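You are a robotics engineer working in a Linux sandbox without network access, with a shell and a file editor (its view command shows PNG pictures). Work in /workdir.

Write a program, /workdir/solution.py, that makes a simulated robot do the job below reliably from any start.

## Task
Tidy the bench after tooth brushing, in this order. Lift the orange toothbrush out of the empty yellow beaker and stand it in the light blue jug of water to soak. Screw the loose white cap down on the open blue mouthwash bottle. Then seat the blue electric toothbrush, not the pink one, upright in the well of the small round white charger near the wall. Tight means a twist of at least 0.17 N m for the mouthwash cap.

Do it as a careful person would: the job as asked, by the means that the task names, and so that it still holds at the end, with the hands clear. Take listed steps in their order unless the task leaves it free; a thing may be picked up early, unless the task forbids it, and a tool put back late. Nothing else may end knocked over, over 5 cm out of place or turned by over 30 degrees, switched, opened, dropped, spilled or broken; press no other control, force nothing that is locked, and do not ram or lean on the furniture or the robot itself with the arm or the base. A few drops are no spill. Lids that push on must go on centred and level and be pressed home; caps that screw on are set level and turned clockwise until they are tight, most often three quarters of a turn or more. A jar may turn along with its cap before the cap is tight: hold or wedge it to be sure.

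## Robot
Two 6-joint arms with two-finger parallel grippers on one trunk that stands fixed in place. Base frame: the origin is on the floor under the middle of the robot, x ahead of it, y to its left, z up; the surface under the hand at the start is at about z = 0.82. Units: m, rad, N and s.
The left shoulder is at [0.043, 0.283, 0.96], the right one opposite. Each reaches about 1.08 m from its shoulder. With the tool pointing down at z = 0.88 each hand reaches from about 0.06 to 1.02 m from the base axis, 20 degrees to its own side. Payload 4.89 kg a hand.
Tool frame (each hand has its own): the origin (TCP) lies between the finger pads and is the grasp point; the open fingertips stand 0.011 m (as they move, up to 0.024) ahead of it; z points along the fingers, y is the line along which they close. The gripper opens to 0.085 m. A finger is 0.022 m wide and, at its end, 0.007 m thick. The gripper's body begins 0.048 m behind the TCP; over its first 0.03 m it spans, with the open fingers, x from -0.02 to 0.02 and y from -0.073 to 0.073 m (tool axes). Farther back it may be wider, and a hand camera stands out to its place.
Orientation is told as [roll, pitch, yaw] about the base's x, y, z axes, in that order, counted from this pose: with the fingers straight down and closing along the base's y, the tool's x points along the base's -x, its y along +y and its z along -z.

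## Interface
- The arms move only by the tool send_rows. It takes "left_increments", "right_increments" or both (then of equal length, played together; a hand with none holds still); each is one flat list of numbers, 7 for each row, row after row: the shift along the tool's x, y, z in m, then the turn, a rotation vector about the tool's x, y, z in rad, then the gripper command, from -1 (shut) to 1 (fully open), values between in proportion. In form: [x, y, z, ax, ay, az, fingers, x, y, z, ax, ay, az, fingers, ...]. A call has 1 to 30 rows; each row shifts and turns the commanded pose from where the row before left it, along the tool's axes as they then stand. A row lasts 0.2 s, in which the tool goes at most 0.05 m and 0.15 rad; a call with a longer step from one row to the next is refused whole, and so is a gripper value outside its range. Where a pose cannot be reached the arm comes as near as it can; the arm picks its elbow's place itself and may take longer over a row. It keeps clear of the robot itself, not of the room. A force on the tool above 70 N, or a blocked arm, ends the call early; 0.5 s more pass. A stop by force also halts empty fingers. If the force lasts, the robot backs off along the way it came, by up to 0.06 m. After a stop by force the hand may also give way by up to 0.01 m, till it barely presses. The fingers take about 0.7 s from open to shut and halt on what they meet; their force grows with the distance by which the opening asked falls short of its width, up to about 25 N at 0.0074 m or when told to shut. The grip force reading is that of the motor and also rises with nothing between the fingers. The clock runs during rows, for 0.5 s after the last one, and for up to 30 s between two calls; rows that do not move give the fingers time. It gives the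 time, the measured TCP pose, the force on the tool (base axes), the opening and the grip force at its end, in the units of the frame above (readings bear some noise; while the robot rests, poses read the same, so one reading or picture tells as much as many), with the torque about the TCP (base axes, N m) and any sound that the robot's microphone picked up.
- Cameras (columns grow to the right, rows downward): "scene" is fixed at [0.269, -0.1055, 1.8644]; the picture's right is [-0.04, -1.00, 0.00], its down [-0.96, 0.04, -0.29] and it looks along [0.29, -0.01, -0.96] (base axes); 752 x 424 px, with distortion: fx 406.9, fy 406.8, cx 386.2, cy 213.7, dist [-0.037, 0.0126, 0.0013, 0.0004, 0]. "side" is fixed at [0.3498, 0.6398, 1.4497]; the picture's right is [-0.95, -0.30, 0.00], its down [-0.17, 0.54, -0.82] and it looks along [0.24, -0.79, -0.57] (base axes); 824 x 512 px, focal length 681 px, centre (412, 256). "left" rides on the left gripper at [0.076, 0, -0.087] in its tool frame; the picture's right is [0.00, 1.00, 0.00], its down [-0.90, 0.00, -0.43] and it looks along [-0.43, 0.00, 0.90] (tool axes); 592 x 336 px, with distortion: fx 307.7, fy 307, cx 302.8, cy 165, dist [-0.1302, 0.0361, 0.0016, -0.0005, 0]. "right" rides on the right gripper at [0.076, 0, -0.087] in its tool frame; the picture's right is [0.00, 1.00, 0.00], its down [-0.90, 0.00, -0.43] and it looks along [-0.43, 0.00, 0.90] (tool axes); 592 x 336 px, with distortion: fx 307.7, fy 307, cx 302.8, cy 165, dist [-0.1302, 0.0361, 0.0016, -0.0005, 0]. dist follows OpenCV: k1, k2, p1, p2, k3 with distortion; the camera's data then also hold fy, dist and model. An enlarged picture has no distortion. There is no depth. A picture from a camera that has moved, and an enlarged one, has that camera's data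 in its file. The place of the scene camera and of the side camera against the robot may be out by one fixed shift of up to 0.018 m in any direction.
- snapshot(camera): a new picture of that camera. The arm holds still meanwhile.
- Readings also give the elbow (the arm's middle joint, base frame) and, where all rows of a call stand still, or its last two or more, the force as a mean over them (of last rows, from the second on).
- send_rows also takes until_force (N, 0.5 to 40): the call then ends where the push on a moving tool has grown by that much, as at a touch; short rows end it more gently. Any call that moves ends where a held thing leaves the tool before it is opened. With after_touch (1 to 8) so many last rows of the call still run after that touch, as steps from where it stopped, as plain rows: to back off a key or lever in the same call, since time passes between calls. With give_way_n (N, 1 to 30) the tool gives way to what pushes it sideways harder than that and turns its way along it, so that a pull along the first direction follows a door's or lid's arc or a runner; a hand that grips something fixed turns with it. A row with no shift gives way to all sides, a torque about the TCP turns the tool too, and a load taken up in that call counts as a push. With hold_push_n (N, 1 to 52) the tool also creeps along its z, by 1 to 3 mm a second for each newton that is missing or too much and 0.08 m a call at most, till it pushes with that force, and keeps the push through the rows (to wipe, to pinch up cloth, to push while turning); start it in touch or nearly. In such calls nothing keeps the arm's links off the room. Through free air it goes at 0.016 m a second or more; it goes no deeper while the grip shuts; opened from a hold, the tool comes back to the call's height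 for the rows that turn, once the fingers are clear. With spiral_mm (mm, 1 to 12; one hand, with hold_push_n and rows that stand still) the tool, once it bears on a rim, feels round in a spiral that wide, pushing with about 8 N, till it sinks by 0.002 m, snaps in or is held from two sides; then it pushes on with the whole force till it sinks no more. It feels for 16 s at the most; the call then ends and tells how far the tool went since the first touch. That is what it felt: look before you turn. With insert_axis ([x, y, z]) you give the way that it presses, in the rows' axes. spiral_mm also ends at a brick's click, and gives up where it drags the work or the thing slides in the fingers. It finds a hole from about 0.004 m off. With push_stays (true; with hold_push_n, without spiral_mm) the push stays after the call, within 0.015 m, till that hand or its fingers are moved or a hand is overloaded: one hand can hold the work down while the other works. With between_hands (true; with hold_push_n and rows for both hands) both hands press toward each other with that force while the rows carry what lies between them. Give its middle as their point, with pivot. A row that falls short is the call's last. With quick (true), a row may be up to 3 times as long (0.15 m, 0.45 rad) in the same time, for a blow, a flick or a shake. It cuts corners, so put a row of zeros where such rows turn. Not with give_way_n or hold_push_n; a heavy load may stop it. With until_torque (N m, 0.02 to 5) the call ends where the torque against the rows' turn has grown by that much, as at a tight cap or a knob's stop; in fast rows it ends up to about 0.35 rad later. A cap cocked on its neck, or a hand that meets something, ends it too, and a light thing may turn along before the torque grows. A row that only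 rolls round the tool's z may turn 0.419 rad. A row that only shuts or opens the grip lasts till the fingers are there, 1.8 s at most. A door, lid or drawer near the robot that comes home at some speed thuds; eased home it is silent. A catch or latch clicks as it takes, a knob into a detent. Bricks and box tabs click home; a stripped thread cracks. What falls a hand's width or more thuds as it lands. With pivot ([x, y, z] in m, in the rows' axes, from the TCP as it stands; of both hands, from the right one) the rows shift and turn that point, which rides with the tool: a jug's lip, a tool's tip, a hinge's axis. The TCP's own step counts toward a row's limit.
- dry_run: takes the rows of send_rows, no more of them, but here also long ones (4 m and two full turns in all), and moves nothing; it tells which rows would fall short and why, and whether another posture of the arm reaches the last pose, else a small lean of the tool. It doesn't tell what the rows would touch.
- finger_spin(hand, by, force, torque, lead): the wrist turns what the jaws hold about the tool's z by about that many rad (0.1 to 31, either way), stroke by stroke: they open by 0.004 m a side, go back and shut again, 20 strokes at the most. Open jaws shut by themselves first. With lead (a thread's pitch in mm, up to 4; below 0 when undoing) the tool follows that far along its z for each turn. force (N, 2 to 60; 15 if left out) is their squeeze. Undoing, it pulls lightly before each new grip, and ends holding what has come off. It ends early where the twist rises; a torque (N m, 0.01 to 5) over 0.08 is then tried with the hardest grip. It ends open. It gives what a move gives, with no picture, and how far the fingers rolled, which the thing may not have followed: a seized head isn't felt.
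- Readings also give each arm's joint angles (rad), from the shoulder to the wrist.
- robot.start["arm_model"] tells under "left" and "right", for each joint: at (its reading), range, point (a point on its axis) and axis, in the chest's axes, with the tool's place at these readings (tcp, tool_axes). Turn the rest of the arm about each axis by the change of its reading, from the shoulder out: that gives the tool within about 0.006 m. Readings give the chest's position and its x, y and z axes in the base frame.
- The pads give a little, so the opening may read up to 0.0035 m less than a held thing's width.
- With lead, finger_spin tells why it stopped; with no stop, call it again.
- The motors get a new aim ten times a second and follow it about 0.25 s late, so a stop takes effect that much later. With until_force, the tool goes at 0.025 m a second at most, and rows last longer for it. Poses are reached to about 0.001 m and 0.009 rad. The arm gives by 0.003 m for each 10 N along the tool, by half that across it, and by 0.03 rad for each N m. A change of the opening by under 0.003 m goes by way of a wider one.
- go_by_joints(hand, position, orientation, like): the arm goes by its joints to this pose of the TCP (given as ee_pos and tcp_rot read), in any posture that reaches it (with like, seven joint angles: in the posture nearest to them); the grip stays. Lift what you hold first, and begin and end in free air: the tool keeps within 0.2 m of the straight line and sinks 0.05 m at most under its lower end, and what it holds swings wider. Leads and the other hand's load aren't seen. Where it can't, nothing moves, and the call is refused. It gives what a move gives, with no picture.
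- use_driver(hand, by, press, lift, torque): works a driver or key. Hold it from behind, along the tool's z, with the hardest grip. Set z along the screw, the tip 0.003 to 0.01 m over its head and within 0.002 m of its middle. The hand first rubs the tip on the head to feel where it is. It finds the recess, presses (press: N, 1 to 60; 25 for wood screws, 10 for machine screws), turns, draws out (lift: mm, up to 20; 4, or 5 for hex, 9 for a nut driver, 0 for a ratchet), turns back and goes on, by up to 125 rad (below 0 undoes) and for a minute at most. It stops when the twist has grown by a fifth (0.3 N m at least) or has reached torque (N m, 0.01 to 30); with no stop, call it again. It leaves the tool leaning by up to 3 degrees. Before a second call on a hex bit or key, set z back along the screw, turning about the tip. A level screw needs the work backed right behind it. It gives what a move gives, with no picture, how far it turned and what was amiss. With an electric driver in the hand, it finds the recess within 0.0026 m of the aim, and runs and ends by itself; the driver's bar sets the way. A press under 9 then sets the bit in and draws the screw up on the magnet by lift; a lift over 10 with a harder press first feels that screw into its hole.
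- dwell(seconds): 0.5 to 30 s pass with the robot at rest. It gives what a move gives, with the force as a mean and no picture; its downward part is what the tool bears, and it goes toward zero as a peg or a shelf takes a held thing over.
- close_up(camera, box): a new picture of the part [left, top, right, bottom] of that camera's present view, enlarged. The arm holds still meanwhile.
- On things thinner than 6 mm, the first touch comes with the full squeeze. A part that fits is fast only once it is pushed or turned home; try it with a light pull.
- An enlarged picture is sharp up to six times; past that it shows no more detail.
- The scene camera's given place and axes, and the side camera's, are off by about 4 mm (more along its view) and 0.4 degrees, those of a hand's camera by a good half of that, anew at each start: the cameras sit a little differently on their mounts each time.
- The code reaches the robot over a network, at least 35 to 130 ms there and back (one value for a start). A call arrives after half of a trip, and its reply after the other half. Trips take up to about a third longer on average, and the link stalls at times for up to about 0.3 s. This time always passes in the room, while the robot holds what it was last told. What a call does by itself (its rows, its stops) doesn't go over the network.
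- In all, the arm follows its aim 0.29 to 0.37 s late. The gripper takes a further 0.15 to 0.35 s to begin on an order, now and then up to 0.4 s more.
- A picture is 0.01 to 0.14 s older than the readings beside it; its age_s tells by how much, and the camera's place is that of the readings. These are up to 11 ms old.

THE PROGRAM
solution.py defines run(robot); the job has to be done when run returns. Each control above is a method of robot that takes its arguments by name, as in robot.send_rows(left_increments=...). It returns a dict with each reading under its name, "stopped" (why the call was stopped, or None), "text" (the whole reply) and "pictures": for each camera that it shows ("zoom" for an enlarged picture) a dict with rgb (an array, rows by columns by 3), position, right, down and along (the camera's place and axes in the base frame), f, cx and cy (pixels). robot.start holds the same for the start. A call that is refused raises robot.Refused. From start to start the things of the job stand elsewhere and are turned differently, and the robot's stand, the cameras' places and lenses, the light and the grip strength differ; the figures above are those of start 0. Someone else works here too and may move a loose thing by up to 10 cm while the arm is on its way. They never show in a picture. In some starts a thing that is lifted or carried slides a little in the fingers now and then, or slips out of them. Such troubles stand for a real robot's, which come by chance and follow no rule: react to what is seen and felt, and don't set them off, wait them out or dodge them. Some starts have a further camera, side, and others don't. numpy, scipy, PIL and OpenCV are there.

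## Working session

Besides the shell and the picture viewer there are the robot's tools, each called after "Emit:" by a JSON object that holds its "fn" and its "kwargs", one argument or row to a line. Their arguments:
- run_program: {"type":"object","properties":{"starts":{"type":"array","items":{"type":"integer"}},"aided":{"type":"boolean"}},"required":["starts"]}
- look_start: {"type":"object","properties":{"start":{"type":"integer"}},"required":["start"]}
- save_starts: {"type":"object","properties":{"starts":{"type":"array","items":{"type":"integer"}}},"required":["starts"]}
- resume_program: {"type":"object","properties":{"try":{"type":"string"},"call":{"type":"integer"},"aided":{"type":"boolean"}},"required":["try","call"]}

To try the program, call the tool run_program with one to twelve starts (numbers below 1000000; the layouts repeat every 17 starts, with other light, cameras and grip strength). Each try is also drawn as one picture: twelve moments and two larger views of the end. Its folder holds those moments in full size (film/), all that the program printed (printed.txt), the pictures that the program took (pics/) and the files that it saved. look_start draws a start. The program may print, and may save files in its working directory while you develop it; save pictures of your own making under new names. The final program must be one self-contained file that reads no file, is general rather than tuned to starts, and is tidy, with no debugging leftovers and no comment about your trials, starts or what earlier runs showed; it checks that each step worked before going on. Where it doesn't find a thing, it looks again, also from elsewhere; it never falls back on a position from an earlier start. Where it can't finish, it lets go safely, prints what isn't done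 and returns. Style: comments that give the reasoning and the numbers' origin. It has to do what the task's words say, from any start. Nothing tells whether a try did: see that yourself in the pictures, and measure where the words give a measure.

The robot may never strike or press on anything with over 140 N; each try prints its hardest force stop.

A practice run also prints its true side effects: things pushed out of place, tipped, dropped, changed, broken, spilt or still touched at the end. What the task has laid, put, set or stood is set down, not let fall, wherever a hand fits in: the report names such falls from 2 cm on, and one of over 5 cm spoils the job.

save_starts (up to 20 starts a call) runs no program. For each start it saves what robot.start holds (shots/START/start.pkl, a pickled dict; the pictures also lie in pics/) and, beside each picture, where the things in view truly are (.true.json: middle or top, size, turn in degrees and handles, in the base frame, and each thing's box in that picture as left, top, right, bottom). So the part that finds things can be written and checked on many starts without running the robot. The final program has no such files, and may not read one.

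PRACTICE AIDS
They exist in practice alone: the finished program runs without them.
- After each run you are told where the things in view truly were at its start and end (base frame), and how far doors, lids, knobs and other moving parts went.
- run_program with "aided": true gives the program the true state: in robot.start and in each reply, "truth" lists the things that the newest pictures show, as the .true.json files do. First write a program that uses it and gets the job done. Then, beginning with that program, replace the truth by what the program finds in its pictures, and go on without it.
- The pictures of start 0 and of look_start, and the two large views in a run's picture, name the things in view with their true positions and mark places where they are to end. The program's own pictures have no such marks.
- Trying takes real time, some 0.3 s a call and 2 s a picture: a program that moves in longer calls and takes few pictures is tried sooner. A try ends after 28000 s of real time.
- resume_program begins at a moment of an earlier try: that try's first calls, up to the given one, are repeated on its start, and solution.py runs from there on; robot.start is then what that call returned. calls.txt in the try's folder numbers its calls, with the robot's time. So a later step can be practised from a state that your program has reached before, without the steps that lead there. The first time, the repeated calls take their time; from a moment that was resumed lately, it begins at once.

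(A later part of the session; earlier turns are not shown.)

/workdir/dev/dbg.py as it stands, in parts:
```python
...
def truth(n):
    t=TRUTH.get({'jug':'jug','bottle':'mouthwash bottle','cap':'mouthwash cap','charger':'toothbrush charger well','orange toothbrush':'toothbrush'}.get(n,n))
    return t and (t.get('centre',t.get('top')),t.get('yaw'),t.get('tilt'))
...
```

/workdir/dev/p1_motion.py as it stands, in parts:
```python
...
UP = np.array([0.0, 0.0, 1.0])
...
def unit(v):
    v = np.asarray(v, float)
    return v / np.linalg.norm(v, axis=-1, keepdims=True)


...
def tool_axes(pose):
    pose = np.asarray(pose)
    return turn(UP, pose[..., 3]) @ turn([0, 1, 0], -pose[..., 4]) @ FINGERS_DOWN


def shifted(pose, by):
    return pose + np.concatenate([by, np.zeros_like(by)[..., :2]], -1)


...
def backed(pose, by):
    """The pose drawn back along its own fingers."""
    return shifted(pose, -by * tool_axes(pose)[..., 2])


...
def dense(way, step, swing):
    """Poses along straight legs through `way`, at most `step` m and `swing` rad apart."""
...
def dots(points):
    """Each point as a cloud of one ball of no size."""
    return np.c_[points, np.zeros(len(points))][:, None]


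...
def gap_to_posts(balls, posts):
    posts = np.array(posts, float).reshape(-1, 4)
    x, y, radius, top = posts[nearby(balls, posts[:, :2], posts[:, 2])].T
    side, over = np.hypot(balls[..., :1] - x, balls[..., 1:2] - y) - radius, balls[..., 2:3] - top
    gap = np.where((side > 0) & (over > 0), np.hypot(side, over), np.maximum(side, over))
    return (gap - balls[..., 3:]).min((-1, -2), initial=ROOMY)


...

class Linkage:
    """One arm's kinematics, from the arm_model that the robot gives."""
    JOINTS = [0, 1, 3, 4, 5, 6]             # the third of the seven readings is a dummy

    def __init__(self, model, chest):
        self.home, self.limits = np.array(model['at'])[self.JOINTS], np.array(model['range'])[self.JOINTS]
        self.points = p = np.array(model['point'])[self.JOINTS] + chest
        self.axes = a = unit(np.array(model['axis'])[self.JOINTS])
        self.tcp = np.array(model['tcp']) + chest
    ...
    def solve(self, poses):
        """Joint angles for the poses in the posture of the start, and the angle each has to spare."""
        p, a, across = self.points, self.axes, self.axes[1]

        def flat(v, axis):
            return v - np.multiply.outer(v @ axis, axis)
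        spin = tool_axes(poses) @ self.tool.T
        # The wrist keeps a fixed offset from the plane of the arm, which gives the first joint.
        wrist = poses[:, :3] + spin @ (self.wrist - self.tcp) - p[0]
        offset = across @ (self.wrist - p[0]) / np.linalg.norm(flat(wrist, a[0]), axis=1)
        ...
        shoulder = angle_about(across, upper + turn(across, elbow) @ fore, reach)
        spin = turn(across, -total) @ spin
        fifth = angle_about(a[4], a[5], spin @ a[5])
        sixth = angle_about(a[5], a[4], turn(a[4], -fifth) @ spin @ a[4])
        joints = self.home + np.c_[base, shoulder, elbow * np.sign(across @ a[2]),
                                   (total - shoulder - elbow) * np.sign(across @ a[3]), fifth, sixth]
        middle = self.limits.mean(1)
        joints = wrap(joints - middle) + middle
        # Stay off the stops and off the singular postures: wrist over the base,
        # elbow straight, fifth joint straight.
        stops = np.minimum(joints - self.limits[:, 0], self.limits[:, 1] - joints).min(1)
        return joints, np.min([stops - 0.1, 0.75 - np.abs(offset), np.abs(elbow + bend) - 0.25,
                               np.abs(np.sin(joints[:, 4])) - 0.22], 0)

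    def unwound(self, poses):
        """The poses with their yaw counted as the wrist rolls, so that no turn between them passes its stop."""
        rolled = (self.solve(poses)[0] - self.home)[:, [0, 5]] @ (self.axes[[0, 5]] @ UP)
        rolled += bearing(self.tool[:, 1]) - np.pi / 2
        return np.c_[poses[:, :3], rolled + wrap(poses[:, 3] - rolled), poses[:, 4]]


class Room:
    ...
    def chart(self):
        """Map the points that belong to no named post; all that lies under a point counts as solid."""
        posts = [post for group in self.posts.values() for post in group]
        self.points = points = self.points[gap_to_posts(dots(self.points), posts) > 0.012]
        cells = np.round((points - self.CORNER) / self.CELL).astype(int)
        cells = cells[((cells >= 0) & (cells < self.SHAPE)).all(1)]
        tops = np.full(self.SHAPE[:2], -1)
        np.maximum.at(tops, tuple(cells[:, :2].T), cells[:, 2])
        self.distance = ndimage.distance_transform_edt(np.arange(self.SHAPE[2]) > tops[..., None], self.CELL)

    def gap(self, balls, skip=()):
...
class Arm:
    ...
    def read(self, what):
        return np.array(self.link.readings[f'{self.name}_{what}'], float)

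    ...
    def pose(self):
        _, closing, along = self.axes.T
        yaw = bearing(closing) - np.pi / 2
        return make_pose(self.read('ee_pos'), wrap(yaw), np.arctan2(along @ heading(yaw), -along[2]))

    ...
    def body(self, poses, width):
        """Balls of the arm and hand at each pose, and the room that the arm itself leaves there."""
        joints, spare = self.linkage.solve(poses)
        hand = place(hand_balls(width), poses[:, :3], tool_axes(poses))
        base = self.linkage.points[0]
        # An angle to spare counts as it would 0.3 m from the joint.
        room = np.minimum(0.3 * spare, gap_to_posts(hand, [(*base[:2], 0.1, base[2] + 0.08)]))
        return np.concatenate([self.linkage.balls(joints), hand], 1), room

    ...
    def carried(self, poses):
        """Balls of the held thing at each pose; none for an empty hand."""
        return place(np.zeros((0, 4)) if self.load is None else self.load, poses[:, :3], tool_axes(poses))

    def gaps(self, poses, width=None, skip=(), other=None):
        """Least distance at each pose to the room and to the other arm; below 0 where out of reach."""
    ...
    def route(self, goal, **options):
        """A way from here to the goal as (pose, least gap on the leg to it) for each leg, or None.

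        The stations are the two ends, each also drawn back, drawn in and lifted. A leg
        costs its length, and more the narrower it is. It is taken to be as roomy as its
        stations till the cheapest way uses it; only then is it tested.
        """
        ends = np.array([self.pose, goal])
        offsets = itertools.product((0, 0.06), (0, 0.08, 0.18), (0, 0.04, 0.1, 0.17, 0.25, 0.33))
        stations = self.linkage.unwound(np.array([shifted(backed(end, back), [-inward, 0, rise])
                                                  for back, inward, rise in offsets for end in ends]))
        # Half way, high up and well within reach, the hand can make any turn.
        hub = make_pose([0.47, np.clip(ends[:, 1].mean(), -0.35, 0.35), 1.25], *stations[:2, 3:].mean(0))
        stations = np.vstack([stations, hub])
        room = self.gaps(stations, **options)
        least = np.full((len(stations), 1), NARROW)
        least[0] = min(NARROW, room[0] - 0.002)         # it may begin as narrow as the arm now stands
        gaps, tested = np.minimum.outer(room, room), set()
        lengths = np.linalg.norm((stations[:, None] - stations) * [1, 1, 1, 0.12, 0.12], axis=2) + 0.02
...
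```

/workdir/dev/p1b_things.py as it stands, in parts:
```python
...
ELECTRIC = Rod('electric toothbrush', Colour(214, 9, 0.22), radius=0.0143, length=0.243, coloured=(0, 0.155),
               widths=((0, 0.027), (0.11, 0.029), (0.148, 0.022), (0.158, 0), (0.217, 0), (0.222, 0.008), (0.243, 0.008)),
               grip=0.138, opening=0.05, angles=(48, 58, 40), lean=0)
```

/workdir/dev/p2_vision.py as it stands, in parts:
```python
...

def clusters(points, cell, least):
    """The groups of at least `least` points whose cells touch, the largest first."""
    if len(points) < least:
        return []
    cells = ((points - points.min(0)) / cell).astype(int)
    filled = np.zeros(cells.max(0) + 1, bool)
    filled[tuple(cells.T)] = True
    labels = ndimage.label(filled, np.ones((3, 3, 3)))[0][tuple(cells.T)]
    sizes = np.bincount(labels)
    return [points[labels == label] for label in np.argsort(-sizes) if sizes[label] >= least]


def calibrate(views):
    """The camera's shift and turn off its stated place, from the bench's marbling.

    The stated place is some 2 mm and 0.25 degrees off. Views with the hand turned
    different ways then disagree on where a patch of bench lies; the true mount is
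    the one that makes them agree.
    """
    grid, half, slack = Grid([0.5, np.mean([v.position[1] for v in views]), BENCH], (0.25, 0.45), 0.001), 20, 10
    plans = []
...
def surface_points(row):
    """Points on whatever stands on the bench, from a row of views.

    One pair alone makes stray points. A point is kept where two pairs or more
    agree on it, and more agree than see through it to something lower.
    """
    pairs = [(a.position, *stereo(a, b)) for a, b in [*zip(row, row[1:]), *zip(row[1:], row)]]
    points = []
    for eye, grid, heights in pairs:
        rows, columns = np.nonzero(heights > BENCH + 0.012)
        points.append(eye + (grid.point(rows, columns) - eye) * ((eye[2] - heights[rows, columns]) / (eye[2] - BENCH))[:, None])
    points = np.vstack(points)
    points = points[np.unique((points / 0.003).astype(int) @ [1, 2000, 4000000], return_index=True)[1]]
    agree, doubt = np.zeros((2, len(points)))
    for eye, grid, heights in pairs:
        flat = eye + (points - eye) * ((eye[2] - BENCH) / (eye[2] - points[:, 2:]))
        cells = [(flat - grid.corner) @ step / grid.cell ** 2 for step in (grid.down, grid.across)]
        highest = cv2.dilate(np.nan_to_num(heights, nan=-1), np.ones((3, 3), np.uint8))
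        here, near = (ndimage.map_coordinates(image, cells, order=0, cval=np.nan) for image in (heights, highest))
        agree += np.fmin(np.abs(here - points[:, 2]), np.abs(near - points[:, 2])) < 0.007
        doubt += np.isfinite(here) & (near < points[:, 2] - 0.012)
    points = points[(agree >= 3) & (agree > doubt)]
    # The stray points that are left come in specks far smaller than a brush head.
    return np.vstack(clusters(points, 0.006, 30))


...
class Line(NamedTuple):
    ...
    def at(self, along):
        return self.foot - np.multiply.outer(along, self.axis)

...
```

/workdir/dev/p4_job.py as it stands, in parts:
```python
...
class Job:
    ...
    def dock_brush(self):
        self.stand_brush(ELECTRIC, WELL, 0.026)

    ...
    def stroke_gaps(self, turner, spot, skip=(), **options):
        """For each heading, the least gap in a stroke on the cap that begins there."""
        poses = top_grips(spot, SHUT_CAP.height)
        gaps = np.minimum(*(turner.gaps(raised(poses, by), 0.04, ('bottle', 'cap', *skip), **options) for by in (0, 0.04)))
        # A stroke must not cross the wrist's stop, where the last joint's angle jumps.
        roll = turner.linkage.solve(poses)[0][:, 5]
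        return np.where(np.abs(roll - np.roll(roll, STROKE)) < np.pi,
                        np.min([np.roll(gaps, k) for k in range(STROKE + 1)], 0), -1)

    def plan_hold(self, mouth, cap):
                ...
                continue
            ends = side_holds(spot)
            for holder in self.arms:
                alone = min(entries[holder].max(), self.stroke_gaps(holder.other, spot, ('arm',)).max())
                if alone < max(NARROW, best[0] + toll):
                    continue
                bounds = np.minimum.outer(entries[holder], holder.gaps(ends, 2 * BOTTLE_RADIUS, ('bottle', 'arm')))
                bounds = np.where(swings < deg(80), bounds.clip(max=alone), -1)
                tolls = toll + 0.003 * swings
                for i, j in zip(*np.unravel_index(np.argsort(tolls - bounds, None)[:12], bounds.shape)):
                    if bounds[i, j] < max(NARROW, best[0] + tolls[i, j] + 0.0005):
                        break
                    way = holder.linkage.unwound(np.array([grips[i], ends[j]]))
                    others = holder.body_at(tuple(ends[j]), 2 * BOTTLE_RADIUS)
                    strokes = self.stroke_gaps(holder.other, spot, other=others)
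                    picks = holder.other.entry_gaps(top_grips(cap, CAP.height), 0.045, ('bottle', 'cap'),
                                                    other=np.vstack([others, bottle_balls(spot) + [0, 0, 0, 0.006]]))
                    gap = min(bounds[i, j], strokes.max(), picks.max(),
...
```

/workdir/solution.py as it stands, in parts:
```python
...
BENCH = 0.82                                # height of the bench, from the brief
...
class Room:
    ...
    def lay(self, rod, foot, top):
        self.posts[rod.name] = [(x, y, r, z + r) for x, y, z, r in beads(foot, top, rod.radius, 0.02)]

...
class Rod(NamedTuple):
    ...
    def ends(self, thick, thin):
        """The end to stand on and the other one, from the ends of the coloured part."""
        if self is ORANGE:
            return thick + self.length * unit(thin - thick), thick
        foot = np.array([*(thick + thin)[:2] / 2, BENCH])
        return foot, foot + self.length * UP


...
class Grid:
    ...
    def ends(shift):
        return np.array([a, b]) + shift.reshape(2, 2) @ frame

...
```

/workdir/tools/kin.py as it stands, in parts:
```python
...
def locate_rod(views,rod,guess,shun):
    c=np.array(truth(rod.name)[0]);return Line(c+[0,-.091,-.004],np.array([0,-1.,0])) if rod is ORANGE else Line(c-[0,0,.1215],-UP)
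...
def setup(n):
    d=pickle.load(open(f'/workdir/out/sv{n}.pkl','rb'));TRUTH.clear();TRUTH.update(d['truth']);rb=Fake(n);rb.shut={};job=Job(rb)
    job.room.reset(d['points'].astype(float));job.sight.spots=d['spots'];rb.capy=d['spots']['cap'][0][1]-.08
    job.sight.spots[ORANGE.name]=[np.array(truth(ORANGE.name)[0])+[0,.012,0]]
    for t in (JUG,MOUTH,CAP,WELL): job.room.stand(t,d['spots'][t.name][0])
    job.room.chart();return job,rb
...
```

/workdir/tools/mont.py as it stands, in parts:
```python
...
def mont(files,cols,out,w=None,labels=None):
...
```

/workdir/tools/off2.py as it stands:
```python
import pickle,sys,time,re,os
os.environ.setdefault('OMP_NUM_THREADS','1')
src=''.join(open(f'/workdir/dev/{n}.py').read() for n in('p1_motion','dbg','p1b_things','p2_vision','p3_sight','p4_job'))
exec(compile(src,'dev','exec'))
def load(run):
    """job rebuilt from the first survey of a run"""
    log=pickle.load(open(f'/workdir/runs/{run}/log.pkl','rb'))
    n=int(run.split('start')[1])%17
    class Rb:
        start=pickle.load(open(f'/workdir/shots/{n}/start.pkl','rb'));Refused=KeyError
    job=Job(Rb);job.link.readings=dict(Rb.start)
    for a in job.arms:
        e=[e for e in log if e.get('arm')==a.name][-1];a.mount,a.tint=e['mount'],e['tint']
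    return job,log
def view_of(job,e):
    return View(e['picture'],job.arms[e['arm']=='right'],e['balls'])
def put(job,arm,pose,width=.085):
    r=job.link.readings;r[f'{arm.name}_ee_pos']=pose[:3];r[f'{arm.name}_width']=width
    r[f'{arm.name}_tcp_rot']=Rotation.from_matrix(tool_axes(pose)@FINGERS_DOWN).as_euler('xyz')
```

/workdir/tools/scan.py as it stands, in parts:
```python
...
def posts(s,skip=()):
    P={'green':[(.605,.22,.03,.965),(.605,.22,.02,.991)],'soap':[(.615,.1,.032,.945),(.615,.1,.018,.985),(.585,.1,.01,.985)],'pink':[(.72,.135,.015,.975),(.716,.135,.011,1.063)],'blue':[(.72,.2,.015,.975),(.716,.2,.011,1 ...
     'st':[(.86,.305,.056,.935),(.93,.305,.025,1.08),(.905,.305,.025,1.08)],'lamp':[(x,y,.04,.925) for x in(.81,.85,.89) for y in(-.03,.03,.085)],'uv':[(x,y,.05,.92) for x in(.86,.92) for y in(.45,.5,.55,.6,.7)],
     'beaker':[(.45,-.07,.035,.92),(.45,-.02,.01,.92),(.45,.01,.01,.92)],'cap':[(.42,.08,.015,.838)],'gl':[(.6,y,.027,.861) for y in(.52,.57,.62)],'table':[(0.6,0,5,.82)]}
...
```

```bash
cd /workdir && cat > tools/hm.py <<'EOF'
"""hm.py N...: height maps of the left half of the bench"""
__name__='x';exec(open('/workdir/tools/kin.py').read())
sys.path.insert(0,'/workdir/tools');from mont import mont
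def hmap(job,x0=.3,x1=1.05,y0=-.12,y1=.5,c=.002):
    P=job.room.points;H=np.zeros((int((x1-x0)/c),int((y1-y0)/c)))
    i,j=((x1-P[:,0])/c).astype(int),((y1-P[:,1])/c).astype(int);ok=(i>=0)&(j>=0)&(i<H.shape[0])&(j<H.shape[1])
    np.maximum.at(H,(i[ok],j[ok]),P[ok,2]-BENCH);H=cv2.dilate(H,np.ones((2,2)))
    im=cv2.applyColorMap((H/.28*255).clip(0,255).astype(np.uint8),cv2.COLORMAP_TURBO)
    for g in job.room.posts.values():
        for x,y,r,t in g: cv2.circle(im,(int((y1-y)/c),int((x1-x)/c)),int(r/c),(255,255,255),1)
    return im
ims=[];L=[a for a in sys.argv[1:]]
for n in map(int,L):
    job,rb=setup(n);job.room.lay(ELECTRIC,locate_rod(0,ELECTRIC,0,0));job.room.chart();ims.append(hmap(job))
mont(ims,4,'/workdir/m.png',400,L)
EOF
python3 tools/hm.py 3 1 4 5 7 10 11 12 14 16 6 2
```

```text
(no output)
```

View /workdir/m.png

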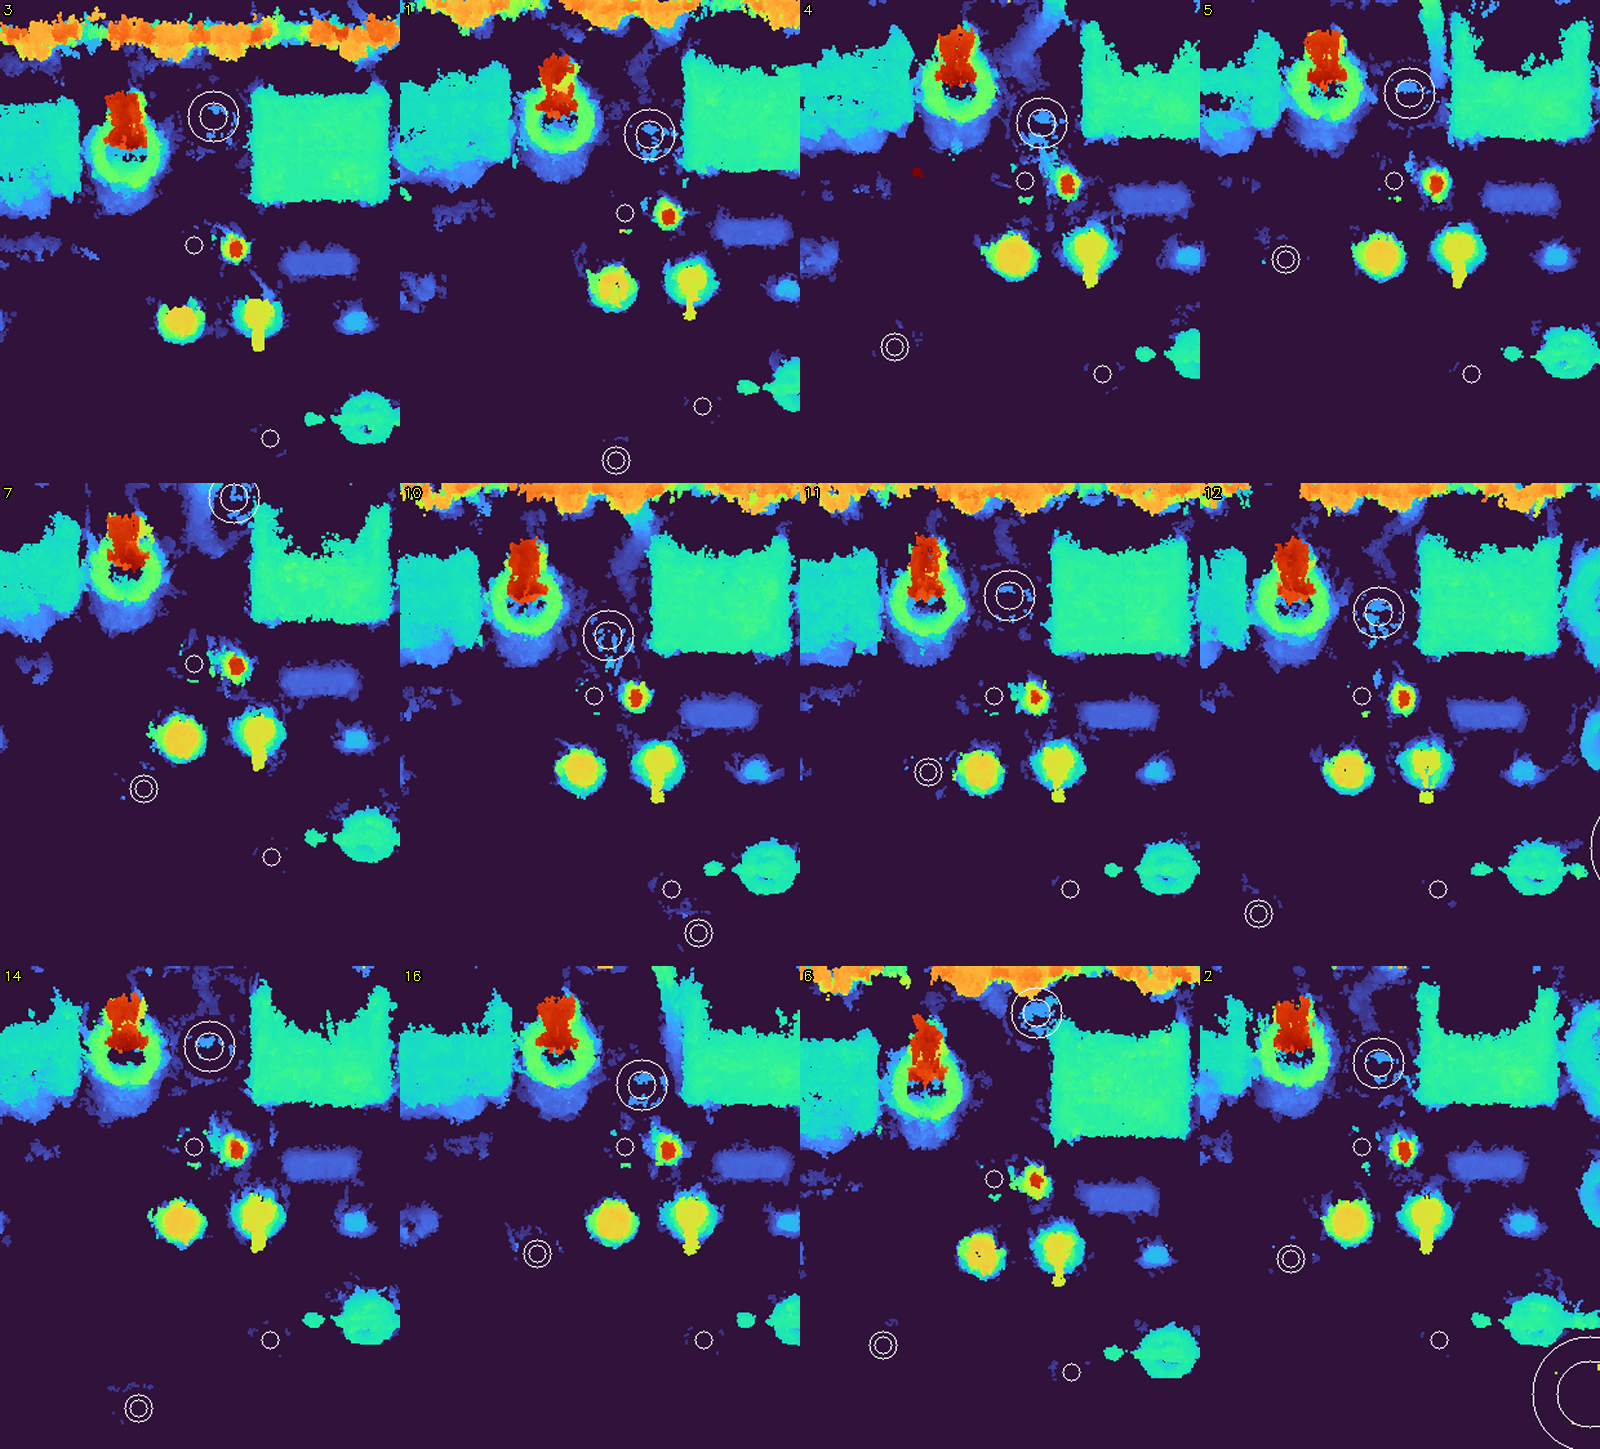

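```bash
cd /workdir && cat > /tmp/t8.py <<'EOF'
__name__='x';exec(open('/workdir/tools/kin.py').read())
for n in (0,1,2,3,4,5,6,7,8,9,10,11,12,13,14,16):
    job,rb=setup(n);job.room.lay(ELECTRIC,locate_rod(0,ELECTRIC,0,0));job.room.chart()
    P=job.room.points;e=np.array(truth(ELECTRIC.name)[0])-[.72,.2,0];e[2]=0
    P=P-e;P=P[(P[:,0]<.8)&(P[:,0]>.25)&(P[:,1]>-.2)&(P[:,1]<.42)]
    C=clusters(P,.006,12)
    print(n,' '.join(f"{len(c)}@({c[:,0].mean():.2f},{c[:,1].mean():.2f},{c[:,2].max()-BENCH:.2f})" for c in C if len(c)<400))
EOF
python3 /tmp/t8.py
```

```text
0 285@(0.45,0.02,0.11) 213@(0.79,0.40,0.09) 28@(0.72,0.42,0.02) 26@(0.75,0.21,0.02) 22@(0.69,0.20,0.10) 14@(0.80,0.15,0.05)
1 230@(0.71,0.14,0.25) 52@(0.80,0.41,0.04) 32@(0.77,0.11,0.09) 24@(0.73,0.17,0.07) 23@(0.73,0.41,0.02) 16@(0.79,0.14,0.03) 14@(0.80,0.37,0.08) 12@(0.37,0.21,0.01)
2 292@(0.45,0.02,0.11) 143@(0.71,0.41,0.03) 111@(0.79,0.16,0.03) 101@(0.80,0.41,0.03) 18@(0.55,0.27,0.01) 12@(0.69,0.19,0.08)
3 205@(0.45,0.02,0.10) 69@(0.80,0.40,0.06) 60@(0.72,0.41,0.03) 47@(0.71,0.37,0.04)
4 338@(0.45,0.02,0.10) 180@(0.80,0.40,0.07) 87@(0.52,-0.06,0.04) 52@(0.65,0.16,0.02) 40@(0.73,0.37,0.33) 34@(0.71,0.42,0.03) 31@(0.72,0.24,0.03) 28@(0.69,0.20,0.11) 20@(0.79,0.22,0.03) 19@(0.50,0.40,0.02) 14@(0.74,0.22,0.09)
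5 290@(0.45,0.02,0.10) 114@(0.79,0.40,0.04) 46@(0.63,0.40,0.02) 23@(0.50,-0.13,0.02) 23@(0.71,0.42,0.02) 23@(0.75,0.22,0.02) 12@(0.69,0.20,0.11)
6 86@(0.48,-0.12,0.04) 31@(0.71,0.41,0.03) 22@(0.43,0.11,0.02) 20@(0.75,0.17,0.02) 15@(0.69,0.20,0.10) 12@(0.70,-0.14,0.02)
7 318@(0.45,0.01,0.10) 200@(0.80,0.41,0.05) 55@(0.76,0.21,0.03) 26@(0.71,0.17,0.12) 19@(0.56,0.27,0.03) 19@(0.71,0.23,0.02)
8 103@(0.79,0.16,0.03) 46@(0.80,0.39,0.08) 15@(0.74,0.18,0.06) 15@(0.71,0.24,0.02)
9 274@(0.45,0.02,0.10) 192@(0.79,0.41,0.07) 48@(0.73,0.41,0.02) 32@(0.50,-0.11,0.02) 26@(0.71,0.24,0.02) 23@(0.67,0.12,0.03)
10 298@(0.64,0.22,0.05) 288@(0.45,0.02,0.10) 95@(0.39,0.06,0.04) 71@(0.78,0.15,0.06) 70@(0.80,0.41,0.04) 38@(0.78,0.18,0.07) 36@(0.71,0.41,0.02) 34@(0.43,0.11,0.02) 31@(0.76,0.21,0.02) 12@(0.80,0.38,0.02)
11 222@(0.80,0.40,0.09) 222@(0.45,0.02,0.10) 59@(0.70,0.25,0.02) 52@(0.61,0.25,0.06) 32@(0.57,0.28,0.02)
12 302@(0.45,0.02,0.10) 134@(0.72,0.14,0.25) 89@(0.56,0.10,0.16) 54@(0.80,0.40,0.04) 48@(0.75,0.18,0.06) 39@(0.62,-0.12,0.02) 35@(0.80,0.39,0.07) 34@(0.73,0.41,0.02) 33@(0.42,0.37,0.02) 12@(0.69,0.19,0.11)
13 244@(0.45,0.02,0.10) 129@(0.77,0.18,0.07) 108@(0.79,0.40,0.04) 53@(0.56,0.17,0.02) 24@(0.72,0.42,0.02) 22@(0.80,0.39,0.07) 18@(0.69,0.20,0.11) 14@(0.52,0.23,0.02) 14@(0.78,0.13,0.02) 13@(0.80,0.39,0.09) 13@(0.75,0.20,0.02)
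14 294@(0.45,0.02,0.10) 148@(0.79,0.41,0.04) 37@(0.74,0.08,0.04) 26@(0.74,0.22,0.02) 18@(0.71,0.41,0.02) 16@(0.72,0.23,0.03) 14@(0.43,0.11,0.01) 14@(0.69,0.20,0.11) 12@(0.35,0.30,0.01)
16 325@(0.45,0.02,0.10) 229@(0.80,0.40,0.06) 102@(0.58,0.37,0.03) 54@(0.63,0.23,0.10) 51@(0.76,0.20,0.02) 51@(0.79,0.18,0.06) 44@(0.72,0.42,0.03) 13@(0.69,0.20,0.11)
```

```bash
cd /workdir && python3 - <<'EOF'
p=open('dev/p1_motion.py').read()
i=p.index('def clusters') if 'def clusters' in p else None
v=open('dev/p2_vision.py').read()
cl=v[v.index('def clusters'):v.index('def calibrate')]
v=v.replace(cl,'').replace('''    points = points[(agree >= 3) & (agree > doubt)]
    # The stray points that are left come in specks far smaller than a brush head.
    return np.vstack(clusters(points, 0.006, 30))''','''    return np.vstack(clusters(points[(agree >= 3) & (agree > doubt)], 0.006, 30))''')
open('dev/p2_vision.py','w').write(v)
p=p.replace("class Linkage:",cl+"class Linkage:")
p=p.replace('''        self.points = points = self.points[gap_to_posts(dots(self.points), posts) > 0.012]
''','''        # Matching smears a thing's edge by up to 0.012 m, and raises the bench a little beside it.
        points = self.points[gap_to_posts(dots(self.points), posts) > np.where(self.points[:, 2] < BENCH + 0.03, 0.03, 0.012)]
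        # The stray points that are left come in specks of half the size of a brush head at most.
        self.points = points = np.vstack(clusters(points, 0.006, 60))
''')
open('dev/p1_motion.py','w').write(p)
EOF
cat > /tmp/k.sh <<'EOF'
cd /workdir; (python3 tools/kin.py $1 0 1 2 3 4 5 6 7 > /tmp/a.txt 2>&1 &  python3 tools/kin.py $1 8 9 10 11 12 13 14 16 > /tmp/b.txt 2>&1; wait); cat /tmp/a.txt /tmp/b.txt | while read n rest; do echo "$n $rest |$(grep ' plan ' out/kin$n.txt | tail -1 | cut -c9-) $(grep -o 'time .*' out/kin$n.txt) $(grep '  grip' out/kin$n.txt | tail -3 | sed 's/  *grip//' | tr '\n' ' ')"; done
EOF
bash /tmp/k.sh cap; bash /tmp/k.sh dock
```

```text
0 cap_ ok 39s min 0.014 noroute 0 t 111.3 calls 53 | left [-0.025  0.05 ] [-15.  58. -30.  58.] bound 0.015 strokes 0.016 picks 0.008 gap 0.007 time 35.4 
1 cap_ ok 3s min 0.023 noroute 0 t 80.6 calls 42 | left [0. 0.] [ 60. -70.  60. -70.] bound 0.018 strokes 0.021 picks 0.021 gap 0.018 time 0.1 
2 cap_ ok 14s min 0.023 noroute 1 t 110.0 calls 52 | left [-0.075 -0.05 ] [120. -70. 120. -70.] bound 0.018 strokes 0.021 picks 0.021 gap 0.018 time 9.7 
3 cap_ ok 3s min 0.023 noroute 0 t 81.2 calls 42 | left [0. 0.] [ 75. -70.  75. -70.] bound 0.018 strokes 0.021 picks 0.021 gap 0.018 time 0.3 
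4 cap_ ok 6s min 0.004 noroute 5 t 138.9 calls 57 | left [-0.025 -0.025] [-120.  -70. -120.  -70.] bound 0.018 strokes 0.021 picks 0.021 gap 0.018 time 2.1 
5 cap_ ok 18s min 0.017 noroute 1 t 117.3 calls 53 | left [-0.1   -0.075] [135. -70. 135. -70.] bound 0.018 strokes 0.021 picks 0.021 gap 0.018 time 14.5 
6 cap_ TROUBLE there is no clear way for the right arm 3s min 0.026 noroute 8 t 37.3 calls 13 | left [ 0.    -0.025] [ 30. -70.  30. -70.] bound 0.018 strokes 0.021 picks 0.021 gap 0.018 time 0.5 
7 cap_ ok 4s min 0.0 noroute 1 t 95.5 calls 43 | left [0. 0.] [120. -70. 120. -70.] bound 0.018 strokes 0.020 picks 0.021 gap 0.018 time 0.1 
8 cap_ ok 8s min 0.023 noroute 0 t 106.0 calls 52 | left [0.    0.025] [ 60. -70.  60. -70.] bound 0.018 strokes 0.021 picks 0.021 gap 0.018 time 3.4 
9 cap_ ok 4s min 0.018 noroute 0 t 86.0 calls 42 | left [0. 0.] [ 30. -70.  30. -70.] bound 0.018 strokes 0.021 picks 0.021 gap 0.018 time 0.2 
10 cap_ ok 8s min 0.022 noroute 0 t 87.1 calls 43 | left [0. 0.] [-15.  58. -15.  58.] bound 0.018 strokes 0.016 picks 0.017 gap 0.016 time 4.7 
11 cap_ ok 7s min 0.021 noroute 1 t 110.8 calls 52 | left [-0.075  0.   ] [105. -70. 105. -70.] bound 0.018 strokes 0.021 picks 0.021 gap 0.018 time 1.6 
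12 cap_ TROUBLE there is no clear way for the right arm 3s min 0.036 noroute 8 t 35.3 calls 13 | left [ 0.    -0.025] [ 60. -70.  60. -70.] bound 0.018 strokes 0.021 picks 0.021 gap 0.018 time 0.6 
13 cap_ ok 4s min 0.021 noroute 0 t 90.1 calls 43 | left [0. 0.] [-0. 58. -0. 58.] bound 0.016 strokes 0.016 picks 0.016 gap 0.016 time 0.7 
14 cap_ ok 4s min 0.023 noroute 0 t 82.4 calls 42 | left [0. 0.] [ 75. -70.  75. -70.] bound 0.018 strokes 0.021 picks 0.021 gap 0.018 time 0.2 
16 cap_ ok 5s min -0.037 noroute 0 t 107.8 calls 52 | left [ 0.    -0.025] [120. -70. 120. -70.] bound 0.018 strokes 0.021 picks 0.021 gap 0.018 time 1.6 
0 dock ok 4s min 0.007 noroute 0 t 58.1 calls 21 |   [-98.  48.] 0.034 stand 0.029  [-98.  58.] 0.034 stand 0.029  [-98.  40.] 0.034 stand 0.028 
1 dock ok 4s min 0.014 noroute 0 t 52.6 calls 20 |   [-98.  48.] 0.035 stand 0.031  [-98.  58.] 0.036 stand 0.03  [-98.  40.] 0.033 stand 0.031 
2 dock ok 5s min 0.01 noroute 0 t 63.3 calls 21 |   [-105.   48.] 0.034 stand 0.029  [-105.   58.] 0.035 stand 0.026  [-105.   40.] 0.033 stand 0.029 
3 dock ok 5s min 0.011 noroute 0 t 57.9 calls 21 |   [-98.  48.] 0.037 stand 0.034  [-98.  58.] 0.037 stand 0.01  [-98.  40.] 0.037 stand 0.04 
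4 dock ok 4s min 0.011 noroute 0 t 57.7 calls 21 |   [-105.   48.] 0.031 stand 0.032  [-98.  58.] 0.032 stand 0.031  [-105.   40.] 0.031 stand 0.031 
5 dock ok 5s min 0.013 noroute 0 t 56.0 calls 20 |   [-98.  48.] 0.034 stand 0.024  [-98.  58.] 0.036 stand 0.019  [-105.   40.] 0.033 stand 0.029 
6 dock ok 4s min 0.008 noroute 0 t 58.9 calls 21 |   [-105.   48.] 0.028 stand 0.009  [-105.   58.] 0.028 stand -inf  [-105.   40.] 0.027 stand 0.014 
7 dock ok 5s min 0.009 noroute 0 t 62.0 calls 22 |   [-98.  48.] 0.032 stand 0.005  [-98.  58.] 0.032 stand 0.007  [-98.  40.] 0.033 stand 0.006 
8 dock ok 4s min 0.016 noroute 0 t 58.2 calls 20 |   [-98.  48.] 0.029 stand 0.034  [-98.  58.] 0.03 stand 0.021  [-98.  40.] 0.029 stand 0.04 
9 dock ok 4s min 0.012 noroute 0 t 61.5 calls 21 |   [-98.  48.] 0.035 stand 0.015  [-98.  58.] 0.036 stand 0.007  [-98.  40.] 0.034 stand 0.034 
10 dock ok 5s min 0.017 noroute 0 t 54.4 calls 20 |   [-98.  48.] 0.033 stand 0.031  [-98.  58.] 0.033 stand 0.033  [-98.  40.] 0.033 stand 0.029 
11 dock ok 5s min 0.012 noroute 0 t 56.0 calls 20 |   [-98.  48.] 0.032 stand 0.027  [-98.  58.] 0.032 stand 0.017  [-98.  40.] 0.032 stand 0.04 
12 dock ok 4s min 0.012 noroute 0 t 63.7 calls 21 |   [-98.  48.] 0.033 stand 0.034  [-98.  58.] 0.033 stand 0.024  [-98.  40.] 0.033 stand 0.04 
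13 dock ok 5s min 0.016 noroute 0 t 66.1 calls 21 |   [-98.  48.] 0.033 stand 0.031  [-98.  58.] 0.033 stand 0.033  [-98.  40.] 0.033 stand 0.029 
14 dock ok 4s min 0.012 noroute 0 t 57.2 calls 20 |   [-98.  48.] 0.034 stand 0.019  [-98.  58.] 0.034 stand 0.011  [-98.  40.] 0.035 stand 0.033 
16 dock ok 4s min 0.015 noroute 0 t 58.2 calls 20 |   [-105.   48.] 0.033 stand 0.034  [-105.   58.] 0.034 stand 0.034  [-105.   40.] 0.033 stand 0.034 
```

```bash
cd /workdir && grep -h "left travel" out/kin0.txt out/kin7.txt out/kin6.txt | cut -c1-140; python3 tools/kin.py cap 6 16 4 7 >/dev/null; for n in 6 16 4 7; do echo == $n; grep -E "travel|hold" out/kin$n.txt | cut -c1-140 | tail -n +4 | head -14; done
```

```text
   left travel to [0.822 0.242 1.103] [-90.  -1.] gaps [0.037] t 2.9
   left travel to [0.745 0.3   1.063] [-60.  18.] gaps [0.037, 0.04] t 6.0
   left travel to [0.687 0.319 1.038] [-75.  30.] gaps [0.04] t 8.3
   left travel to [0.622 0.104 1.104] [45. 18.] gaps [0.039] t 9.6
   left travel to [0.785 0.218 1.075] [-165.    9.] gaps [0.04, 0.04] t 13.5
   left travel to [0.727 0.25  1.003] [-98.  48.] gaps [0.04, 0.035, 0.026] t 21.3
   left travel to [0.819 0.173 1.038] [-60.  48.] gaps [0.021, 0.039, 0.007] t 40.1
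   left travel to [0.874 0.136 1.063] [ 0. 18.] gaps [0.04, 0.04] t 3.1
   left travel to [0.973 0.168 0.97 ] [-30.  18.] gaps [0.04, 0.034] t 6.4
   left travel to [0.721 0.281 1.061] [-60.  18.] gaps [0.034, 0.04, 0.04] t 8.7
   left travel to [0.651 0.131 1.104] [30. 18.] gaps [0.04] t 12.2
   left travel to [0.828 0.234 1.075] [-150.    9.] gaps [0.038, 0.04] t 15.3
   left travel to [0.777 0.25  1.003] [-98.  48.] gaps [0.035, 0.026] t 21.6
   left travel to [1.021 0.139 1.038] [-22.  48.] gaps [0.009, 0.04, 0.04, 0.011] t 39.4
   left travel to [0.866 0.162 1.087] [-15.   9.] gaps [0.04, 0.036] t 3.3
   left travel to [0.924 0.101 0.97 ] [30. 18.] gaps [0.031] t 6.4
   left travel to [0.622 0.103 1.104] [45. 18.] gaps [0.031, 0.04, 0.04] t 8.5
   left travel to [0.632 0.287 1.038] [-45.  30.] gaps [0.04, 0.032] t 12.0
   left travel to [0.787 0.318 1.104] [-120.   18.] gaps [0.032, 0.04] t 15.9
   left travel to [0.731 0.242 1.01 ] [-105.   40.] gaps [0.04, 0.022] t 19.4
   left travel to [0.973 0.13  1.039] [30. 40.] gaps [0.012, 0.04, 0.021, 0.008] t 36.0
== 6
  hold left [0.469 0.375 0.87 ] [ 30. -70.] [0.469 0.35  0.87 ] [ 30. -70.] first 59.99999999999999 time 0.5
   left travel to [0.518 0.403 0.891] [ 30. -70.] gaps [0.04, 0.04, 0.026] t 7.5
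   right travel to [0.46  0.318 1.06 ] [90.  9.] gaps [0.04, 0.031] t 12.8
   right travel to [ 0.35 -0.6   1.2 ] [0. 0.] gaps [0.04] t 21.5
   right travel to [0.463 0.342 1.042] [-45. -12.] gaps [0.04, 0.032] t 31.2
   right travel to [0.46  0.309 1.036] [90.  9.] gaps None t 37.3
   right travel to [0.47  0.311 1.036] [105.   9.] gaps None t 37.3
   right travel to [0.478 0.314 1.036] [120.   9.] gaps None t 37.3
   right travel to [0.485 0.32  1.036] [135.   9.] gaps None t 37.3
   right travel to [0.451 0.311 1.036] [75.  9.] gaps None t 37.3
   right travel to [0.433 0.298 1.029] [60. 18.] gaps None t 37.3
   right travel to [0.446 0.293 1.029] [75. 18.] gaps None t 37.3
   right travel to [0.46  0.291 1.029] [90. 18.] gaps None t 37.3
== 16
  hold left [0.5975 0.2956 0.87  ] [120. -70.] [0.5975 0.2706 0.87  ] [120. -70.] first -29.999999999999996 time 1.1
   left travel to [0.569 0.344 0.891] [120. -70.] gaps [0.04, 0.04] t 7.3
   right travel to [0.551 0.287 1.06 ] [0. 9.] gaps [0.04] t 11.0
   right travel to [ 0.35 -0.6   1.2 ] [0. 0.] gaps [0.04] t 18.9
   right travel to [0.603 0.258 1.042] [-75. -12.] gaps [0.04] t 28.4
   right travel to [0.568 0.271 1.036] [-15.   9.] gaps [0.04, 0.031] t 33.7
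   right travel to [0.45  0.035 0.959] [-15.  -1.] gaps [0.03, 0.04] t 36.8
   right travel to [0.469 0.049 0.959] [-90.  -1.] gaps [0.04] t 39.7
   right travel to [0.469 0.03  0.909] [-30.   0.] gaps [0.036] t 42.4
   right travel to [0.602 0.262 0.987] [-30.   0.] gaps [0.031, 0.038, 0.019] t 48.6
   right travel to [0.602 0.26  1.055] [-105.  -12.] gaps [-0.037] t 89.7
   right travel to [0.563 0.272 1.048] [-15.   9.] gaps [0.04, 0.04] t 91.6
   right travel to [ 0.35 -0.6   1.2 ] [0. 0.] gaps [0.04] t 95.7
== 4
  hold left [0.5056 0.3451 0.87  ] [-120.  -70.] [0.4806 0.3201 0.87  ] [-120.  -70.] first 90.0 time 1.7
   left travel to [0.477 0.296 0.891] [-120.  -70.] gaps [0.04, 0.022] t 7.7
   right travel to [0.466 0.328 1.06 ] [30.  9.] gaps [0.04, 0.036] t 15.7
   right travel to [ 0.35 -0.6   1.2 ] [0. 0.] gaps [0.004, 0.04] t 24.4
   right travel to [0.488 0.326 1.042] [-45. -12.] gaps [0.04, 0.032] t 41.2
   right travel to [0.482 0.329 1.042] [-180.  -12.] gaps None t 47.3
   right travel to [0.46  0.304 1.036] [45.  9.] gaps [0.027, 0.01, 0.04] t 47.3
   right travel to [0.47  0.032 0.961] [ 45. -12.] gaps [0.04, 0.039, 0.032] t 55.7
   right travel to [0.483 0.017 0.959] [135.  -1.] gaps [0.032, 0.04] t 59.2
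   right travel to [0.469 0.031 0.909] [75.  0.] gaps [0.03] t 62.9
   right travel to [0.486 0.329 0.987] [90.  0.] gaps [0.022, 0.033, 0.04, 0.015] t 69.3
   right travel to [0.486 0.327 1.055] [-60. -12.] gaps None t 114.9
   right travel to [0.486 0.327 1.055] [-75. -12.] gaps None t 114.9
   right travel to [0.486 0.327 1.055] [-90. -12.] gaps None t 114.9
== 7
  hold left [0.5695 0.2855 0.87  ] [120. -70.] [0.5695 0.2855 0.87  ] [120. -70.] first -14.999999999999998 time 0.1
   left travel to [0.541 0.334 0.891] [120. -70.] gaps [0.04, 0.04] t 7.3
   right travel to [0.523 0.277 1.06 ] [0. 9.] gaps [0.04] t 15.1
   right travel to [0.576 0.274 1.042] [-60. -12.] gaps [0.04, 0.04] t 23.0
   right travel to [0.571 0.278 1.042] [165. -12.] gaps None t 26.3
   right travel to [0.539 0.277 1.036] [0. 9.] gaps [0.04, 0.032] t 26.3
   right travel to [0.45  0.08  0.959] [ 0. -1.] gaps [0.032, 0.04] t 29.6
   right travel to [0.465 0.099 0.959] [-75.  -1.] gaps [0.04] t 32.3
   right travel to [0.47  0.08  0.909] [75.  0.] gaps [0.04, 0.031] t 35.0
   right travel to [0.575 0.277 0.987] [-15.   0.] gaps [0.028, 0.039, 0.022] t 44.2
   right travel to [0.575 0.275 1.055] [-90. -12.] gaps [0.0] t 87.3
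   right travel to [0.535 0.287 1.048] [-15.   9.] gaps [0.04, 0.04] t 89.2
```

```bash
cd /workdir && python3 - <<'EOF'
p=open('dev/p1_motion.py').read()
p=p.replace('''and the angle each has to spare."""''','''and the room each has to spare."""''')
p=p.replace('''        # Stay off the stops and off the singular postures: wrist over the base,
        # elbow straight, fifth joint straight.
        stops = np.minimum(joints - self.limits[:, 0], self.limits[:, 1] - joints).min(1)
        return joints, np.min([stops - 0.1, 0.75 - np.abs(offset), np.abs(elbow + bend) - 0.25,
                               np.abs(np.sin(joints[:, 4])) - 0.22], 0)''','''        # Stay off the stops and off the singular postures: wrist over the base, fifth
        # joint straight, elbow straight. An angle counts as it would 0.3 m from its joint.
        stops = np.minimum(joints - self.limits[:, 0], self.limits[:, 1] - joints).min(1)
        angle = np.min([stops - 0.1, 0.75 - np.abs(offset), np.abs(np.sin(joints[:, 4])) - 0.22], 0)
        stretch = np.linalg.norm(upper) + np.linalg.norm(fore) - np.linalg.norm(reach, axis=1)
        return joints, np.minimum(0.3 * angle, stretch - 0.005)''')
p=p.replace('''        # An angle to spare counts as it would 0.3 m from the joint.
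        room = np.minimum(0.3 * spare, gap''','''        room = np.minimum(spare, gap''')
p=p.replace('''        stations = self.linkage.unwound(np.array([shifted(backed(end, back), [-inward, 0, rise])
                                                  for back, inward, rise in offsets for end in ends]))''','''        inward = unit((self.linkage.points[0] - ends[:, :3]) * [1, 1, 0])
        stations = self.linkage.unwound(np.vstack([shifted(backed(ends, back), drawn * inward + rise * UP)
                                                   for back, drawn, rise in offsets]))''')
open('dev/p1_motion.py','w').write(p)
p=open('dev/p4_job.py').read()
p=p.replace("for by in (0, 0.04)))","for by in (0, 0.06)))")
p=p.replace('''                tolls = toll + 0.003 * swings
''','''                # The holder's wrist is least in the way on the side away from the other arm.
                facing = tool_axes(ends)[:, :, 2] @ unit(holder.other.linkage.points[0] - spot)
                tolls = toll + 0.003 * swings + 0.004 * (0.3 - facing).clip(0)
''')
open('dev/p4_job.py','w').write(p)
EOF
cat > /tmp/t9.py <<'EOF'
__name__='x';exec(open('/workdir/tools/kin.py').read())
old=Arm.route
def route(self,goal,**o):
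    legs=old(self,goal,**o)
    if self.load is not None and legs:
        a=self.linkage.unwound(self.pose[None])[0];out.append(f'from {a[:3]} {np.degrees(a[3:]).round()}')
        for b,g in legs:
            D=dense([a,b],.015,.1);G=self.gaps(D);k=G.argmin();B,room=self.body(D[k:k+1],self.width);L=self.carried(D[k:k+1])
            gb=self.room.gap(B[0][:,None]);gl=self.room.gap(L[0][:,None],('bench',))
            out.append(f'  to {b[:3]} {np.degrees(b[3:]).round()} gap {g:.3f} at {k}/{len(D)} room {room[0]:.3f} body {gb.min():.3f} {B[0][gb.argmin()]} load {gl.min():.3f} {L[0][gl.argmin()]}');a=b
    return legs
Arm.route=route
for n in map(int,sys.argv[1:]):
    job,rb=setup(n);out=[]
    with contextlib.redirect_stdout(io.StringIO()): job.dock_brush()
    print(n,job.sight.spots['charger'][0],job.room.wall);print('\n'.join(out))
EOF
python3 /tmp/t9.py 0 6 7 2 9
```

```text
0 [0.8217 0.1676 0.86  ] 1.0446879863739014
from [0.7208 0.2059 1.0229] [-97.  48.]
  to [0.7266 0.2501 1.063 ] [-97.  48.] gap 0.021 at 0/6 room 0.040 body 0.037 [0.7379 0.1868 1.0145 0.007 ] load 0.021 [0.72   0.2    0.8938 0.0143]
  to [0.8188 0.1727 1.0784] [-60.  48.] gap 0.039 at 8/10 room 0.040 body 0.040 [0.0718 0.2826 0.9599 0.062 ] load 0.039 [0.8111 0.176  0.9476 0.0143]
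  to [0.8188 0.1727 1.0384] [-60.  48.] gap 0.007 at 3/4 room 0.040 body 0.036 [0.8421 0.2484 1.0801 0.012 ] load 0.007 [0.8217 0.1676 0.9093 0.0143]
6 [0.9778 0.1323 0.86  ] 1.0450611114501953
from [0.7213 0.205  1.0236] [-105.   40.]
  to [0.7313 0.2422 1.0696] [-105.   40.] gap 0.012 at 0/5 room 0.040 body 0.037 [0.7362 0.185  1.0131 0.007 ] load 0.012 [0.72   0.2    0.8938 0.0143]
  to [0.8637 0.1347 1.1251] [30. 40.] gap 0.040 at 0/25 room 0.040 body 0.040 [0.0809 0.2835 0.9601 0.062 ] load 0.040 [0.73   0.2373 0.9398 0.0143]
  to [0.8971 0.154  1.0791] [30. 40.] gap 0.040 at 0/6 room 0.040 body 0.040 [0.0167 0.2889 0.9601 0.062 ] load 0.040 [0.8681 0.1373 0.9953 0.0143]
  to [0.8971 0.154  1.0391] [30. 40.] gap 0.034 at 3/4 room 0.040 body 0.040 [0.0216 0.2874 0.9601 0.062 ] load 0.034 [0.9015 0.1566 0.9093 0.0143]
  to [0.9733 0.1298 1.0391] [30. 40.] gap 0.008 at 6/7 room 0.019 body 0.018 [0.9964 0.1206 1.0286 0.007 ] load 0.008 [0.9778 0.1323 0.9093 0.0143]
7 [1.0267 0.1363 0.86  ] 1.0986350774765015
from [0.7708 0.2059 1.0229] [-97.  48.]
  to [0.7766 0.2501 1.063 ] [-97.  48.] gap 0.009 at 0/5 room 0.040 body 0.037 [0.7879 0.1868 1.0145 0.007 ] load 0.009 [0.77   0.2    0.8938 0.0143]
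  to [0.9033 0.1781 1.0785] [-23.  48.] gap 0.040 at 0/15 room 0.040 body 0.040 [0.0867 0.2845 0.9601 0.062 ] load 0.040 [0.7758 0.2442 0.9339 0.0143]
  to [0.98   0.1556 1.0785] [-22.  48.] gap 0.040 at 0/7 room 0.040 body 0.040 [0.0522 0.2821 0.9601 0.062 ] load 0.040 [0.9088 0.1758 0.9494 0.0143]
  to [1.0212 0.1386 1.0384] [-22.  48.] gap 0.011 at 4/5 room 0.040 body 0.020 [1.0441 0.1502 1.03   0.007 ] load 0.011 [1.0267 0.1363 0.9093 0.0143]
2 [0.8989 0.2223 0.86  ] 1.096818447113037
from [0.7715 0.2557 1.0229] [-105.   48.]
  to [0.8588 0.253  1.0785] [-38.  48.] gap 0.031 at 0/13 room 0.040 body 0.037 [0.786  0.2345 1.0145 0.007 ] load 0.031 [0.77   0.25   0.8938 0.0143]
  to [0.8941 0.2259 1.0784] [-38.  48.] gap 0.040 at 0/4 room 0.040 body 0.040 [0.0764 0.2828 0.9601 0.062 ] load 0.040 [0.8635 0.2494 0.9494 0.0143]
  to [0.8941 0.2259 1.0384] [-38.  48.] gap 0.010 at 3/4 room 0.040 body 0.036 [0.8867 0.3047 1.0801 0.012 ] load 0.010 [0.8989 0.2223 0.9093 0.0143]
9 [0.9247 0.175  0.86  ] 1.1006262302398682
from [0.7708 0.2059 1.0229] [-97.  48.]
  to [0.7766 0.2501 1.063 ] [-97.  48.] gap 0.012 at 0/6 room 0.040 body 0.038 [0.7879 0.1868 1.0145 0.007 ] load 0.012 [0.77   0.2    0.9057 0.0143]
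  to [0.881  0.2002 1.0785] [-30.  48.] gap 0.038 at 11/13 room 0.040 body 0.040 [0.0648 0.2821 0.9602 0.062 ] load 0.038 [0.8771 0.2009 0.9482 0.0143]
  to [0.9196 0.1779 1.0784] [-30.  48.] gap 0.036 at 2/4 room 0.040 body 0.036 [0.8969 0.245  1.1061 0.012 ] load 0.040 [0.9118 0.1824 0.9493 0.0143]
  to [0.9196 0.1779 1.0384] [-30.  48.] gap 0.016 at 3/4 room 0.040 body 0.016 [0.9019 0.2551 1.0801 0.012 ] load 0.035 [0.9247 0.175  0.9093 0.0143]
```

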